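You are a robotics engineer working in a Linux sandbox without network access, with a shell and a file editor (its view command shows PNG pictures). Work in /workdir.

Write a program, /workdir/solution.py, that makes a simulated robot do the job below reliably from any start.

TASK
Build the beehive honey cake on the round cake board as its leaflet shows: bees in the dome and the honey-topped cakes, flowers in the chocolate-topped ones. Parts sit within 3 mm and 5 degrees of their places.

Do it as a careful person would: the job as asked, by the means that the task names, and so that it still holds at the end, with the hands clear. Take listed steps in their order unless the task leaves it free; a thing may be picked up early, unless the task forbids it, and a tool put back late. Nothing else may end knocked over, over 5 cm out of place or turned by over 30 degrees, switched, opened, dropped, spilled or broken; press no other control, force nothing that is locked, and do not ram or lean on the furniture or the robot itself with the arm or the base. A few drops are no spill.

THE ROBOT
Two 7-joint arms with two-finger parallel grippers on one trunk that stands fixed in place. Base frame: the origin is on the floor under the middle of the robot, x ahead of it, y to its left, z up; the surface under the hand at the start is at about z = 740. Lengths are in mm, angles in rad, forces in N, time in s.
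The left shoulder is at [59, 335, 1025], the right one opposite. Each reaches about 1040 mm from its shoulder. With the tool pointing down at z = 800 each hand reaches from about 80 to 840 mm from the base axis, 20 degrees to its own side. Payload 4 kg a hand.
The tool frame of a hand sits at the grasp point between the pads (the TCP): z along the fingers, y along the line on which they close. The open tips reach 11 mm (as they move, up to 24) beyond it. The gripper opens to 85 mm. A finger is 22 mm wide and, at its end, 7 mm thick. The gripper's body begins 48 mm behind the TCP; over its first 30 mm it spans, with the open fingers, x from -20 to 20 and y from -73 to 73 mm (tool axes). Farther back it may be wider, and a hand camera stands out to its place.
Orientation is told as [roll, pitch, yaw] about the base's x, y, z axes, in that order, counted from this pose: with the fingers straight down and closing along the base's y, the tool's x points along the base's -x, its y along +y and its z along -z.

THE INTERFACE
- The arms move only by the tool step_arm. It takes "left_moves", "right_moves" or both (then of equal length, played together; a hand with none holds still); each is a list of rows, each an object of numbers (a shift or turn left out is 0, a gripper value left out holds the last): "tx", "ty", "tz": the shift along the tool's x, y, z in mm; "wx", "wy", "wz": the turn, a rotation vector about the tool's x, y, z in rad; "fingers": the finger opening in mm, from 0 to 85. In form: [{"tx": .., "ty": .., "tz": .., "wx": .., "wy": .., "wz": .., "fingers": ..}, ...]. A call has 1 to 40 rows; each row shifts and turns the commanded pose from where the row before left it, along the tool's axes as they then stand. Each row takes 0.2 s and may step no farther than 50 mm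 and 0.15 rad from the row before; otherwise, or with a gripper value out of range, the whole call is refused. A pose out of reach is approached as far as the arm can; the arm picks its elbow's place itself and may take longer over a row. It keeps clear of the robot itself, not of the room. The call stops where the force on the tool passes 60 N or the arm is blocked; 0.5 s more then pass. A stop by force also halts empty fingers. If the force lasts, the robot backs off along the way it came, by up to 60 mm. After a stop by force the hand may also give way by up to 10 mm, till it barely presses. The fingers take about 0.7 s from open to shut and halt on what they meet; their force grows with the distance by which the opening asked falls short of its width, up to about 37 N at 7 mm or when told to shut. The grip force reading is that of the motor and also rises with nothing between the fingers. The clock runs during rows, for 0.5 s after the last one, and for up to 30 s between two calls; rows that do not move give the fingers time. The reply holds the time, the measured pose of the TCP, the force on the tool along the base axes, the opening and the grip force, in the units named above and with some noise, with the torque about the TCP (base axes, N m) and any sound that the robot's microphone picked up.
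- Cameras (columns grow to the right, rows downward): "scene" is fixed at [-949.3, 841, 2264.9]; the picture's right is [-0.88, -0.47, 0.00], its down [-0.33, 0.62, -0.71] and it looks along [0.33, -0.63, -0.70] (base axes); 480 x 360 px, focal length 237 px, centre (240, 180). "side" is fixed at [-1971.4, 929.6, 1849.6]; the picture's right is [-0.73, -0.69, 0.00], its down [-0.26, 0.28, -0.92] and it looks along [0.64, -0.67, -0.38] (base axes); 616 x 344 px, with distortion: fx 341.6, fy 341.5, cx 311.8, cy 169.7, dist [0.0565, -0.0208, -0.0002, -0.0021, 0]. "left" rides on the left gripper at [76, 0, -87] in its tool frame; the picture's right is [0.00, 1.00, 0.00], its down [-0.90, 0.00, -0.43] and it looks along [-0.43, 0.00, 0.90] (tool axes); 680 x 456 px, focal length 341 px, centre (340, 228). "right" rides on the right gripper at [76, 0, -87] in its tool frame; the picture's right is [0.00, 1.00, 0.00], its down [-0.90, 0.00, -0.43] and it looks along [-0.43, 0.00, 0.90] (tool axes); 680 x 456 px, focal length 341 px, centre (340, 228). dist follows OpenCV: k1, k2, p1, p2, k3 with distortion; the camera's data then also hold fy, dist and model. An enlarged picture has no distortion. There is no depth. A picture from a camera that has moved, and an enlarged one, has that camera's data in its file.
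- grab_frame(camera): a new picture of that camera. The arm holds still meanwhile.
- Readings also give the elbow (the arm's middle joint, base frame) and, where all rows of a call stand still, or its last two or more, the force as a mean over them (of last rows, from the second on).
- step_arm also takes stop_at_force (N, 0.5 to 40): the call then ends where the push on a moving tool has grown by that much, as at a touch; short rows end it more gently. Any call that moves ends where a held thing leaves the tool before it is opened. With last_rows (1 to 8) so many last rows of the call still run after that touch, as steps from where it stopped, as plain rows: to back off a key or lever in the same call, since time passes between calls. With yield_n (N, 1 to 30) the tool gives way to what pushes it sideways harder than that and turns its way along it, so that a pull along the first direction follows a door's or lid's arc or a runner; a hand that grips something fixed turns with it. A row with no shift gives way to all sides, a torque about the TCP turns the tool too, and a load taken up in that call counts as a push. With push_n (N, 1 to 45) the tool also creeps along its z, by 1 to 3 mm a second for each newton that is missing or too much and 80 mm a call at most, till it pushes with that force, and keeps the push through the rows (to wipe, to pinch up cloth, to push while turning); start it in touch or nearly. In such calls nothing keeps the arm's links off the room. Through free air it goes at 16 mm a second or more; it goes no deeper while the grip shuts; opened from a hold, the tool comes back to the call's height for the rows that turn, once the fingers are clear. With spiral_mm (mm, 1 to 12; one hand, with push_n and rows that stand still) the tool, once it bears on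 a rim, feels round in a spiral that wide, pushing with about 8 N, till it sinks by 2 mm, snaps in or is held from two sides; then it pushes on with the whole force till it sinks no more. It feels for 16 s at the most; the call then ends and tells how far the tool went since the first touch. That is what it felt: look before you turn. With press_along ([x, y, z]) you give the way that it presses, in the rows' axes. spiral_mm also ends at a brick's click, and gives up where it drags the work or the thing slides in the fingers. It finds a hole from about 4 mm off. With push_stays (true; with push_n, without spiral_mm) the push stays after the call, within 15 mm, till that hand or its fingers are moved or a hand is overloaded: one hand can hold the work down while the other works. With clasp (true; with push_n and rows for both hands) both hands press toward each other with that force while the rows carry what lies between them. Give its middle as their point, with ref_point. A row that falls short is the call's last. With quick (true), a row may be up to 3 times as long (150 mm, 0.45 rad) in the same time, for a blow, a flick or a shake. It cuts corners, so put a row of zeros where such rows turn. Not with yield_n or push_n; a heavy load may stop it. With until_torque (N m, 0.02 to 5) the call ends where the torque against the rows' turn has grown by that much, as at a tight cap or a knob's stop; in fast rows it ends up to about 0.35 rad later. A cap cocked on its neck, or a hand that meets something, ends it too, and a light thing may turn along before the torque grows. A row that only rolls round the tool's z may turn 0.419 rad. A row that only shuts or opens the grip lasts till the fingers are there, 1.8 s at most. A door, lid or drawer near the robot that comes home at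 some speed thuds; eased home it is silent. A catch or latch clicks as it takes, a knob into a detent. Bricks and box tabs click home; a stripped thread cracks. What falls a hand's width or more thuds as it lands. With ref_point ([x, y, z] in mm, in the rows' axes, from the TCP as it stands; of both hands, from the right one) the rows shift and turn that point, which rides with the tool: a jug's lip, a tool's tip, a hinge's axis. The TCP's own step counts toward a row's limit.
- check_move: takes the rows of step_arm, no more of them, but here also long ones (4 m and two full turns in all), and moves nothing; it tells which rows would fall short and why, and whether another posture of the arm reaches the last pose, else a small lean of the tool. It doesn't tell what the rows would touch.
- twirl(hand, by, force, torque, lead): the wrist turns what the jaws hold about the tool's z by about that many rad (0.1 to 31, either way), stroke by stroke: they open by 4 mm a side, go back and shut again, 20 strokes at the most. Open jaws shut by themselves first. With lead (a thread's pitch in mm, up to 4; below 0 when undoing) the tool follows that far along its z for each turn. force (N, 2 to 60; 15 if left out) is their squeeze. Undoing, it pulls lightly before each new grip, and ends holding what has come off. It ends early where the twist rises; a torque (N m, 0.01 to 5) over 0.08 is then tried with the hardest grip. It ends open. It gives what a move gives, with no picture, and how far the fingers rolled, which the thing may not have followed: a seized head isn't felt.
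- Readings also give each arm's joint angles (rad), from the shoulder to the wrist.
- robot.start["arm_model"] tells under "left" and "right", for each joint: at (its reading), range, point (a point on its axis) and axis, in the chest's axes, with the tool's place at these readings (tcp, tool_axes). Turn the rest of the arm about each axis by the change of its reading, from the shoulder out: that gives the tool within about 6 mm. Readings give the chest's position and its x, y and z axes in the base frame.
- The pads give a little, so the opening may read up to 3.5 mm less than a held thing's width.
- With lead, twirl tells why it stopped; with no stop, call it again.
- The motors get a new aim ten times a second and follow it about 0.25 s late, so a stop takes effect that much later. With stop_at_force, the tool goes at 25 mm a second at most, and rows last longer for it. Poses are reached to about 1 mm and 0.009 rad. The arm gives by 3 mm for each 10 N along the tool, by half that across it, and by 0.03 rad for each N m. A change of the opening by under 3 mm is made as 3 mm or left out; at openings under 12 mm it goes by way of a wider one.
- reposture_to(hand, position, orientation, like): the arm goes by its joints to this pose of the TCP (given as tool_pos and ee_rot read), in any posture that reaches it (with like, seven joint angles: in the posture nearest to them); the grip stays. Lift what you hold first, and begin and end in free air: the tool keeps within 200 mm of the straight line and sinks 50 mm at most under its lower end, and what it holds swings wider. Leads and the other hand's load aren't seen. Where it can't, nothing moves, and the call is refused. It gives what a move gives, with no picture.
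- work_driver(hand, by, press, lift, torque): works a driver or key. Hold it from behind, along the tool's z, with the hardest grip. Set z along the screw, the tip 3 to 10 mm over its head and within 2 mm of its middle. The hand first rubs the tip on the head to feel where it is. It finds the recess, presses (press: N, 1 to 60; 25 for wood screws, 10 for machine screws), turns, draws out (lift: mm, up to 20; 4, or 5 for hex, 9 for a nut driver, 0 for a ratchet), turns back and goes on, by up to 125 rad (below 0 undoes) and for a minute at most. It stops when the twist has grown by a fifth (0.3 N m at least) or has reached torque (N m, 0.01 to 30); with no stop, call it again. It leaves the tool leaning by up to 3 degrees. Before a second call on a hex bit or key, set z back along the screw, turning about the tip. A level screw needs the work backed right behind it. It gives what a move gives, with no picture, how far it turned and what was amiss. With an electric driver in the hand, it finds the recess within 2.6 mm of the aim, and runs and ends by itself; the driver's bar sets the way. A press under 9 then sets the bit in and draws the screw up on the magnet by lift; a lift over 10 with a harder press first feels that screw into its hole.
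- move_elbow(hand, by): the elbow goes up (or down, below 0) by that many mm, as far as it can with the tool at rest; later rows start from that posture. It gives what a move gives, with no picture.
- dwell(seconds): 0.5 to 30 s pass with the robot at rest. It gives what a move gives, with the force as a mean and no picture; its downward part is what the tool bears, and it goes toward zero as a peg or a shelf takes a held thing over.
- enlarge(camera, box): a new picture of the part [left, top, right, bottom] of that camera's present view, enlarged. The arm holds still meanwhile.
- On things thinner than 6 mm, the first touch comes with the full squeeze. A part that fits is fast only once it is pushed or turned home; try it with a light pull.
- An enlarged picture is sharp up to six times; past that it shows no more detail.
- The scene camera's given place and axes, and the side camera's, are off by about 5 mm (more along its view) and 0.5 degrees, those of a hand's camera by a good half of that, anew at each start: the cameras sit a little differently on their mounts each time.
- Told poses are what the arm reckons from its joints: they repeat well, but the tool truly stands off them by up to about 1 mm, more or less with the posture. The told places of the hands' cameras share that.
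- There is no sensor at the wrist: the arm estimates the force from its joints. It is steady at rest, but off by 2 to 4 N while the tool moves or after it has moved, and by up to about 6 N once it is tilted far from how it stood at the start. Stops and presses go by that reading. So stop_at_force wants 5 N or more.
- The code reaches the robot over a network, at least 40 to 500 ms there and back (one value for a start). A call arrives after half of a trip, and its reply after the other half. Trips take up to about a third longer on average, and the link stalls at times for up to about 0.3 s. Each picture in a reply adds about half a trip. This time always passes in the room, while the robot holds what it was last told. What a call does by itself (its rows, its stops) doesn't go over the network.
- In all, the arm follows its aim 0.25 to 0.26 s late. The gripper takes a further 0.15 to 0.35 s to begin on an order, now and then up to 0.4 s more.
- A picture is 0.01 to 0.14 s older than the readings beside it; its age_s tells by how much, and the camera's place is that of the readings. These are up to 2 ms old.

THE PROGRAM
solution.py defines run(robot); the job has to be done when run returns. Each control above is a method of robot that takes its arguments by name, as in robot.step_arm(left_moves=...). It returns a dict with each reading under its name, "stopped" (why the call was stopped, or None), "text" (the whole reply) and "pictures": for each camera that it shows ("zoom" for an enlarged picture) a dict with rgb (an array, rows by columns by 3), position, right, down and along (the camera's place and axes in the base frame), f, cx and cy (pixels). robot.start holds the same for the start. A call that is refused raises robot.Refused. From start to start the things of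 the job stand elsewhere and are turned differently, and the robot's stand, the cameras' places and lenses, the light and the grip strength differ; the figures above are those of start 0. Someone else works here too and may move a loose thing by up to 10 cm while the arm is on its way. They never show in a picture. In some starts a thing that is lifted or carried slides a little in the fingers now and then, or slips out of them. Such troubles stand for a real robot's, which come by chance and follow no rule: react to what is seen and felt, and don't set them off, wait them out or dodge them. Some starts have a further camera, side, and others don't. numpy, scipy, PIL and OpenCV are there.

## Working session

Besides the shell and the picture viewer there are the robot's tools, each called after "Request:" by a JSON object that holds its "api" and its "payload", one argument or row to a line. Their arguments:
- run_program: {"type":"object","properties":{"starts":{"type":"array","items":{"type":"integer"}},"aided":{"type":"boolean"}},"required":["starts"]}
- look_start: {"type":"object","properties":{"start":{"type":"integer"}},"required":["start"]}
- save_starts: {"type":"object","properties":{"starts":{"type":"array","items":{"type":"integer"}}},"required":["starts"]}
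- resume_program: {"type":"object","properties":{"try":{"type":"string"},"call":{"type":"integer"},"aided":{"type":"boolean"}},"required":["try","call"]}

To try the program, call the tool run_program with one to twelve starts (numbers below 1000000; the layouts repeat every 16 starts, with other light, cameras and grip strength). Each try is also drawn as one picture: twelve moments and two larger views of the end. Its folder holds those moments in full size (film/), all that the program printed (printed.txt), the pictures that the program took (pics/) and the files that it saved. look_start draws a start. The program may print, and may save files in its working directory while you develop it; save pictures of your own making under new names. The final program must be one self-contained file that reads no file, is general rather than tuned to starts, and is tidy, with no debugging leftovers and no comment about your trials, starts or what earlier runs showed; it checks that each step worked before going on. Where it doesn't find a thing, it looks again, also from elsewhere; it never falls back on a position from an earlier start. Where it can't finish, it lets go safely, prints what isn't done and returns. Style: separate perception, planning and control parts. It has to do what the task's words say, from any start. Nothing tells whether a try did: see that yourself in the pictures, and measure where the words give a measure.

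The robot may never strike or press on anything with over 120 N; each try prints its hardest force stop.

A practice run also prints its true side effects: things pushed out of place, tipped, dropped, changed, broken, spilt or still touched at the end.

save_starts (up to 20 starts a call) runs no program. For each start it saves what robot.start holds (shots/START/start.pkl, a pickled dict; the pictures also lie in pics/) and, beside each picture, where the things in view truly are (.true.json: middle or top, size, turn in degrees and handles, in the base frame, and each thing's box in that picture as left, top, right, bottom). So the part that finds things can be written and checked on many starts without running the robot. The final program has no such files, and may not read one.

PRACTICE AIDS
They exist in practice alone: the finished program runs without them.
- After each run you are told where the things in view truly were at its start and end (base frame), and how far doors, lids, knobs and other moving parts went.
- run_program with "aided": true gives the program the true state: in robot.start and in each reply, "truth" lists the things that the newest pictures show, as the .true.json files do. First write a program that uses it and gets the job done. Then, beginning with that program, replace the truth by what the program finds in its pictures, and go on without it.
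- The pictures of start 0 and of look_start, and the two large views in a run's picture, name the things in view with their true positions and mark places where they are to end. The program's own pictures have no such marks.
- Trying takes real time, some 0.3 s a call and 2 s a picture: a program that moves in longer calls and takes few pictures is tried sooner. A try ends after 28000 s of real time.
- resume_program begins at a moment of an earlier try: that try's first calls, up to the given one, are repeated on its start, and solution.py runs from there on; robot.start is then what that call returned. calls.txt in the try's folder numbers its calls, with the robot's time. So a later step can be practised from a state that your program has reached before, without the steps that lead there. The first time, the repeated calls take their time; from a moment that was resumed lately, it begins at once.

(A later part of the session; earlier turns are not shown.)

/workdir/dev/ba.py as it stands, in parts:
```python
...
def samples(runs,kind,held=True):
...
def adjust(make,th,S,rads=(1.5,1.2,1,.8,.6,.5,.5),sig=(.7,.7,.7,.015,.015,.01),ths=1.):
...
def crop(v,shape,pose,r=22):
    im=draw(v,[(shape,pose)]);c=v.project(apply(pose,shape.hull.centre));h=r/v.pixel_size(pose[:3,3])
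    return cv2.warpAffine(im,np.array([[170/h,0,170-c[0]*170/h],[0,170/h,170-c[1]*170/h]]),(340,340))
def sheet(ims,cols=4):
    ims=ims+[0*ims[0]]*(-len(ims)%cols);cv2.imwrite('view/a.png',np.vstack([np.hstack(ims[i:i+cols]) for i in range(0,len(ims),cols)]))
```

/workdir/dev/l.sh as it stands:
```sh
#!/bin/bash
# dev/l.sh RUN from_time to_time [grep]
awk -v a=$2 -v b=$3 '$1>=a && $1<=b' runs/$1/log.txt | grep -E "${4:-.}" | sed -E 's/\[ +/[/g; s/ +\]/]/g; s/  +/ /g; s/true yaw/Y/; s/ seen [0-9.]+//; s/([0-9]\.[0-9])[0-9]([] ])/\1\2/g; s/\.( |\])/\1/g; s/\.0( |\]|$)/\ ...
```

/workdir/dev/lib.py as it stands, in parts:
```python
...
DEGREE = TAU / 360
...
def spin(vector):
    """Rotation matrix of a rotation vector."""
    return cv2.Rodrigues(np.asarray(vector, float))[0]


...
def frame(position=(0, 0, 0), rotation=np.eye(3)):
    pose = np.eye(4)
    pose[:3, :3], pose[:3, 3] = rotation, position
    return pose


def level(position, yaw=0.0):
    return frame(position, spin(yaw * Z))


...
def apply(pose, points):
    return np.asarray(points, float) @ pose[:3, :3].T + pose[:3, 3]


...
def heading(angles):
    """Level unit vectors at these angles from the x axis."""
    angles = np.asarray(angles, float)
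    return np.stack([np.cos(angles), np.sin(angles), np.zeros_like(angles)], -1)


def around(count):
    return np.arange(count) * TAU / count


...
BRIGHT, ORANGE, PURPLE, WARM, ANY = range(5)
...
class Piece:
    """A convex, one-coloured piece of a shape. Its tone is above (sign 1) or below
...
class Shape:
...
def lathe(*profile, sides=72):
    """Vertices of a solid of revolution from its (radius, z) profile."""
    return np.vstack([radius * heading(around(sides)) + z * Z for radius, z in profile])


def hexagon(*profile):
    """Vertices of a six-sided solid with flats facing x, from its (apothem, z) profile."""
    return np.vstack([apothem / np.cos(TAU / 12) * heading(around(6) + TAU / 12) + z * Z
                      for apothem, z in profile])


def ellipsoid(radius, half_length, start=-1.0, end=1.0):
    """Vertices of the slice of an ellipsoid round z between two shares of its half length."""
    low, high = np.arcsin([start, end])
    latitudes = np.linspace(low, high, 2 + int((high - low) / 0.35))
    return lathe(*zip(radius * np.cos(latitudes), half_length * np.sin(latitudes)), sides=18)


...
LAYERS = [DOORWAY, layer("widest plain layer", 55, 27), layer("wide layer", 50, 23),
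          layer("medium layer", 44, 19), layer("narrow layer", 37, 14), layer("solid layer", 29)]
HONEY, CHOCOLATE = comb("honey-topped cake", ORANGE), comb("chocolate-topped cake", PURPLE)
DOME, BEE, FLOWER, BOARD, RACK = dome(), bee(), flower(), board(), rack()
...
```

View /workdir/view/a.png

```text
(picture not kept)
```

```bash
cd /workdir; cat > dev/ba2.py <<'EOF'
from dev.ba import *
S=[]
for v,p,u,t in samples(['013_start2'],FLOWER):
    if u['tilt']>2: continue
    Rm=spin(u['yaw']*DEGREE*Z)
    S.append((v,frame(u['centre']+Rm@(11.8*Z),Rm),bool(t and t.base)));size=u['size']
S=S[:14]+S[-6:]
print(size,[s[0].i for s in S])
def make(t):
    pet=apply(frame((t[0],0,0),spin(t[1]/5*Y)),ellipsoid(1,1)*t[2:5])
    P=[Piece(pet@spin(a*Z),ANY,samples=26,blends=True) for a in around(5)]
    P+=[Piece(ellipsoid(t[5],t[6])+t[7]*Z,ORANGE,samples=20),Piece(lathe((t[8],-1.5),(t[8],t[9]),(t[10],t[11]),sides=24),ANY,samples=36)]
    return Shape(*P,Piece(lathe((2,-11),(2,1.5-t[12]),(.8,-t[12]),sides=16),ANY,samples=44))
th,P=adjust(make,[7,0,4.8,4.8,2.3,3.7,2.3,1.5,8,-8.5,5,-11.5,27.5],S)
ims=[crop(S[j][0],make(th),P[j]) for j in (1,4,-4,-3)]
S=[]
for v,p,u,t in samples(['013_start2'],DOME,False):
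    if u['tilt']<1: S.append((v,level(u['centre']-11*Z),False));size=u['size']
print(size,[s[0].i for s in S])
def make(t):
    a=np.linspace(0,np.arccos(t[3]/t[0]),9)
    return Shape(Piece(lathe((t[0],t[6]),*zip(t[0]*np.cos(a),t[1]+(t[2]-t[1])*np.sin(a)/np.sin(a[-1]))),ORANGE,samples=60),Piece(lathe((t[4],t[5])),BRIGHT,-1,24))
th,P=adjust(make,[20,5,22,5,3.8,22,1],S,sig=(.7,.7,.3,.003,.003,.001),ths=[1,5,1,3,1,1,3])
ims+=[crop(S[j][0],make(th),P[j],25) for j in (0,1,2,4)]
sheet(ims)
EOF
python3 -m dev.ba2
cat > dev/ba3.py <<'EOF'
from dev.ba import *
RUNS=['013_start2','013_start0','012_start0','012_start2']
sig=(.7,.7,.15,.003,.003,.01)
def get(k,h,yaw=True):
    return [(v,level((*u['centre'][:2],u['foot_top_z'][0]+h),u['yaw']*DEGREE),False) for v,p,u,t in samples(RUNS,k,False) if u['tilt']<1 and not(v.run=='013_start0' and v.i>52)][:30]
for k in (HONEY,CHOCOLATE):
    tone=k.shape.pieces[0].tone
    adjust(lambda t:Shape(Piece(hexagon((t[0],t[1]),(t[0],t[2]),(t[3],32)),tone,samples=72),Piece(hexagon((t[0]-.05,0),(t[0]-.05,28))),Piece(hexagon((t[4],t[5])),BRIGHT,-1,18)),[21.55,29.2,30.8,20.35,3.87,32],get(k,0),sig=sig)
for k in LAYERS:
    r,b=k.radius,k.bore
    adjust(lambda t:Shape(Piece(lathe((r-t[0],t[1]),(r-t[2],16)),BRIGHT,samples=60),k.shape.pieces[1],*([Piece(lathe((b-t[3],t[4])),BRIGHT,-1,60)] if b else [])),[.9,14.2,2.4,.2,16],get(k,0),sig=sig)
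adjust(lambda t:Shape(Piece(lathe((t[0]-1,-26),(t[0],-24),(t[0],-1),(t[0]-1,0),sides=120),WARM,samples=90),Piece(lathe((t[1],t[2])),BRIGHT,-1,72),*(Piece(hexagon((t[3],t[4]))+t[5]*w,BRIGHT,-1,36) for w in heading(around(6)))),[126.4,59.6,-.5,23,-.5,91],get(BOARD,26),sig=sig)
EOF
python3 -m dev.ba3
```

```text
[23.0, 22.0, 31.0] [191, 192, 193, 194, 195, 196, 197, 198, 199, 200, 201, 202, 203, 204, 227, 232, 233, 234, 235, 236]
median |r| 0.048 in .3: 0.98 [6.82, -1.02, 5.12, 4.54, 2.44, 3.52, 2.35, 1.93, 7.68, -8.66, 5.0, -11.5, 27.77]
pose mean [-0.18  0.12  0.11 -0.17  0.11  0.02] sd [0.27 0.28 0.43 0.55 0.27 0.1 ] 20
[40.0, 40.0, 22.0] [78, 79, 82, 125, 126, 130, 131, 146, 147, 148, 163, 168, 169, 173, 174, 178, 179, 183, 184, 188, 189]
median |r| 0.057 in .3: 0.88 [19.91, 8.89, 20.13, 6.81, 3.94, 22.75, 2.15]
pose mean [-0.01  0.12 -0.    0.   -0.    0.  ] sd [0.33 0.36 0.08 0.01 0.02 0.  ] 21
median |r| 0.073 in .3: 0.92 [21.68, 29.24, 30.64, 20.35, 3.95, 31.74]
pose mean [ 0.12  0.31 -0.   -0.01  0.    0.02] sd [0.35 0.42 0.03 0.01 0.03 0.61] 15
median |r| 0.056 in .3: 0.98 [21.65, 28.8, 30.67, 20.35, 3.95, 31.79]
pose mean [-0.03  0.28 -0.   -0.01 -0.   -0.  ] sd [0.34 0.28 0.02 0.01 0.02 0.42] 23
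median |r| 0.048 in .3: 0.99 [1.21, 14.58, 1.96, 0.25, 16.41]
pose mean [ 0.01 -0.04 -0.03 -0.01  0.02 -0.  ] sd [0.67 0.5  0.08 0.04 0.06 0.12] 30
median |r| 0.056 in .3: 0.99 [1.03, 14.35, 2.43, 0.13, 15.71]
pose mean [-0.14 -0.16 -0.   -0.07  0.09  0.  ] sd [0.63 0.23 0.14 0.05 0.04 0.22] 5
median |r| 0.025 in .3: 1.00 [1.08, 14.63, 2.4, 0.06, 15.72]
pose mean [-0.46  0.23  0.   -0.05  0.02 -0.  ] sd [0.14 0.34 0.02 0.01 0.   0.03] 3
median |r| 0.047 in .3: 1.00 [1.0, 14.21, 2.29, 0.11, 15.73]
pose mean [-0.05 -0.24 -0.    0.02  0.06  0.  ] sd [0.28 0.38 0.11 0.04 0.07 0.16] 9
median |r| 0.026 in .3: 1.00 [1.04, 14.24, 2.4, 0.12, 15.58]
pose mean [ 0.31  0.26 -0.   -0.03  0.05 -0.  ] sd [0.09 0.1  0.04 0.01 0.03 0.06] 3
median |r| 0.049 in .3: 1.00 [1.04, 14.39, 2.4, 0.2, 16.0]
pose mean [-0.16  0.1   0.   -0.03  0.02 -0.  ] sd [0.21 0.21 0.04 0.03 0.03 0.07] 3
median |r| 0.113 in .3: 0.85 [126.1, 60.34, -0.4, 23.4, -1.45, 91.25]
pose mean [0.13 0.18 0.01 0.04 0.02 0.1 ] sd [0.25 0.38 0.15 0.09 0.07 0.06] 28
```

View /workdir/view/a.png

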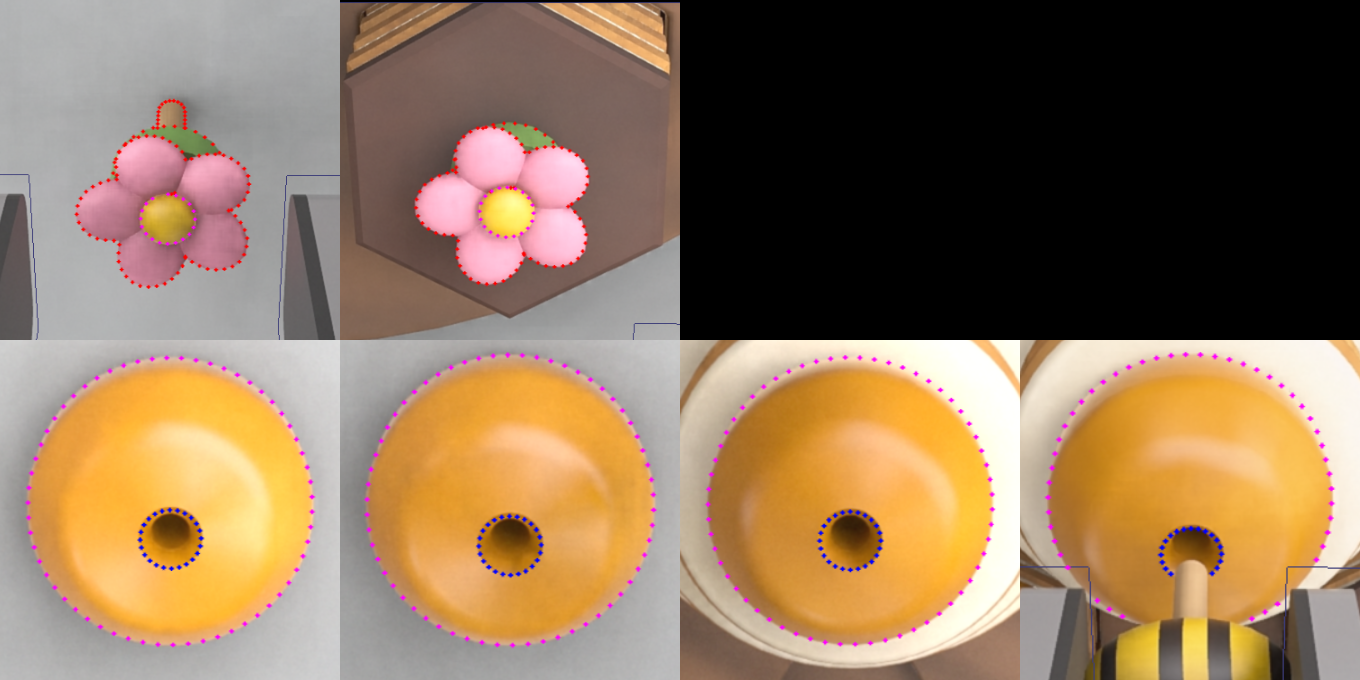

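```bash
cd /workdir; cat > dev/ba4.py <<'EOF'
from dev.ba import *
S=[(v,level(u['centre']-11*Z),False) for v,p,u,t in samples(sys.argv[1:],DOME,False) if u['tilt']<1]
def make(t):
    a=np.linspace(0,np.arccos(5/t[0]),9)
    return Shape(Piece(lathe((t[0],t[3]),*zip(t[0]*np.cos(a),t[1]+(t[2]-t[1])*np.sin(a)/np.sin(a[-1]))),ORANGE,samples=60),Piece(lathe((t[4],t[2])),BRIGHT,-1,24),Piece(lathe((t[5],t[6])),BRIGHT,-1,24))
th,P=adjust(make,[20,7,21.7,1,4.2,2.6,20.3],S,sig=(.7,.7,.3,.003,.003,.001),ths=[1,5,.1,3,1,1,1],rads=(.9,.7,.6,.5,.5,.4))
sheet([crop(S[j][0],make(th),P[j],25) for j in (0,1,2,4)])
EOF
python3 -m dev.ba4 013_start2; dev/l.sh 013_start2 942 1020 | cut -c1-130 | head -22
```

```text
median |r| 0.047 in .3: 0.95 [19.97, 8.01, 21.7, 1.97, 4.15, 2.73, 20.12]
pose mean [-0.04  0.11  0.    0.   -0.    0.  ] sd [0.31 0.3  0.07 0.02 0.02 0.  ] 21
 942 c574 p190 sugar bee [622.3 47.4 881.2] yaw -85.4 tilt 4.6 q 0.7 d [0.4 -1.3 -4.2] ERR [5.4 0.8 -7.6] Y -85 tilt 65 foot 866
 942 c574 PLAN sugar flower [384 -176 768] 15s left cost 5.8 w22.1 lean 0 az -74 cam- > hold lean 1 az 0 cam-
 960 c576 p191 sugar flo [384.3 -176.2 767.7] yaw 15.7 tilt 2.8 q 0.9 d [-0.1 0.2 -0.3] ERR [1 0.4 -0.1] Y 16 tilt 2 foot 740
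 962 c578 p192 sugar flo [384.1 -176 767.2] yaw 15.9 tilt 2.8 q 0.9 d [-0.2 0.2 -0.5] ERR [0.7 0.5 -0.6] Y 16 tilt 2 foot 740
 964 c579 lowered off [0.5 -0.5 0.3] F [-1.2 2.1 0.3] gap 31.3 grip 0
 966 c580 gap asked 20.6 is 22.1 force 4.6
 971 c583 p193 held q 0.9 sq 0 d [-0.6 -0.5 0.4] turn [-1.1 0.2 0.5] ERR [-0.6 0.7 -0.5] Y 90 tilt 2 foot 827
 971 c583 p193 chocolate [542 0.1 760.7] yaw 150.6 tilt 0.1 q 0.9 d [0.1 -0.7 0.2] ERR [0.1 0.1 0.8] Y -149 tilt 0 foot 760
 973 c585 p194 held q 0.8 sq 0 d [-0.2 -0 0.2] turn [-0.1 0.1 0.1] ERR [-1.2 0.9 -0.7] Y 90 tilt 1 foot 797
 973 c585 p194 chocolate [541.8 0.2 760.6] yaw 150.7 tilt 0.7 q 0.9 d [-0.2 0.1 -0.1] ERR [0 0.2 0.6] Y -149 tilt 0 foot 760
 978 c588 lowered off [0.2 0.5 -0.5] F [-1.2 1.2 -0.1] gap 22.1 grip 5.3
 980 c589 gap asked 30.1 is 30.3 force 0.1
 982 c591 p195 sugar flo [542.1 -0 802.2] yaw 90.4 tilt 0.9 q 0.9 d [-0.2 -0.3 -1.9] ERR [-0.7 0.6 0.4] Y 90 tilt 0 foot 775
 982 c591 PLAN sugar flower [542 -0 802] 15s left cost 5.8 w22.1 lean 0 az 0 cam- > hold lean 1 az 0 cam-
 998 c593 p196 sugar flo [542 -0 801.7] yaw 90.2 tilt 1.1 q 0.9 d [-0 0 -0.5] ERR [-0.7 0.6 -0.1] Y 90 tilt 0 foot 775
1000 c595 p197 sugar flo [542.4 -0.1 802.9] yaw 90.3 tilt 0.9 q 0.9 d [0.4 -0 1.1] ERR [-0.3 0.5 1.1] Y 90 tilt 0 foot 775
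1004 c597 lowered off [0.1 -0.1 -0.4] F [-0.4 1.9 0.6] gap 30.3 grip 0
1005 c598 gap asked 20.6 is 22.1 force 4.4
1009 c601 p198 held q 0.9 sq 0 d [-0.8 -0.7 0.7] turn [0.4 0.4 -0.4] ERR [-0.4 0.4 -0.7] Y 90 tilt 1 foot 827
1009 c601 p198 chocolate [542.8 0.2 760.6] yaw 151.1 tilt 0.4 q 0.9 d [1 0 0] ERR [0.9 0.2 0.7] Y -149 tilt 0 foot 760
1011 c603 p199 held q 0.9 sq 0 d [-0.4 -0.1 0.5] turn [-0.1 0.1 0.2] ERR [-0.4 1.4 -0.9] Y 90 tilt 1 foot 796
1011 c603 p199 chocolate [542.8 0.2 760.6] yaw 151.4 tilt 0.3 q 0.9 d [0 0 -0.1] ERR [0.9 0.3 0.6] Y -149 tilt 0 foot 760
```

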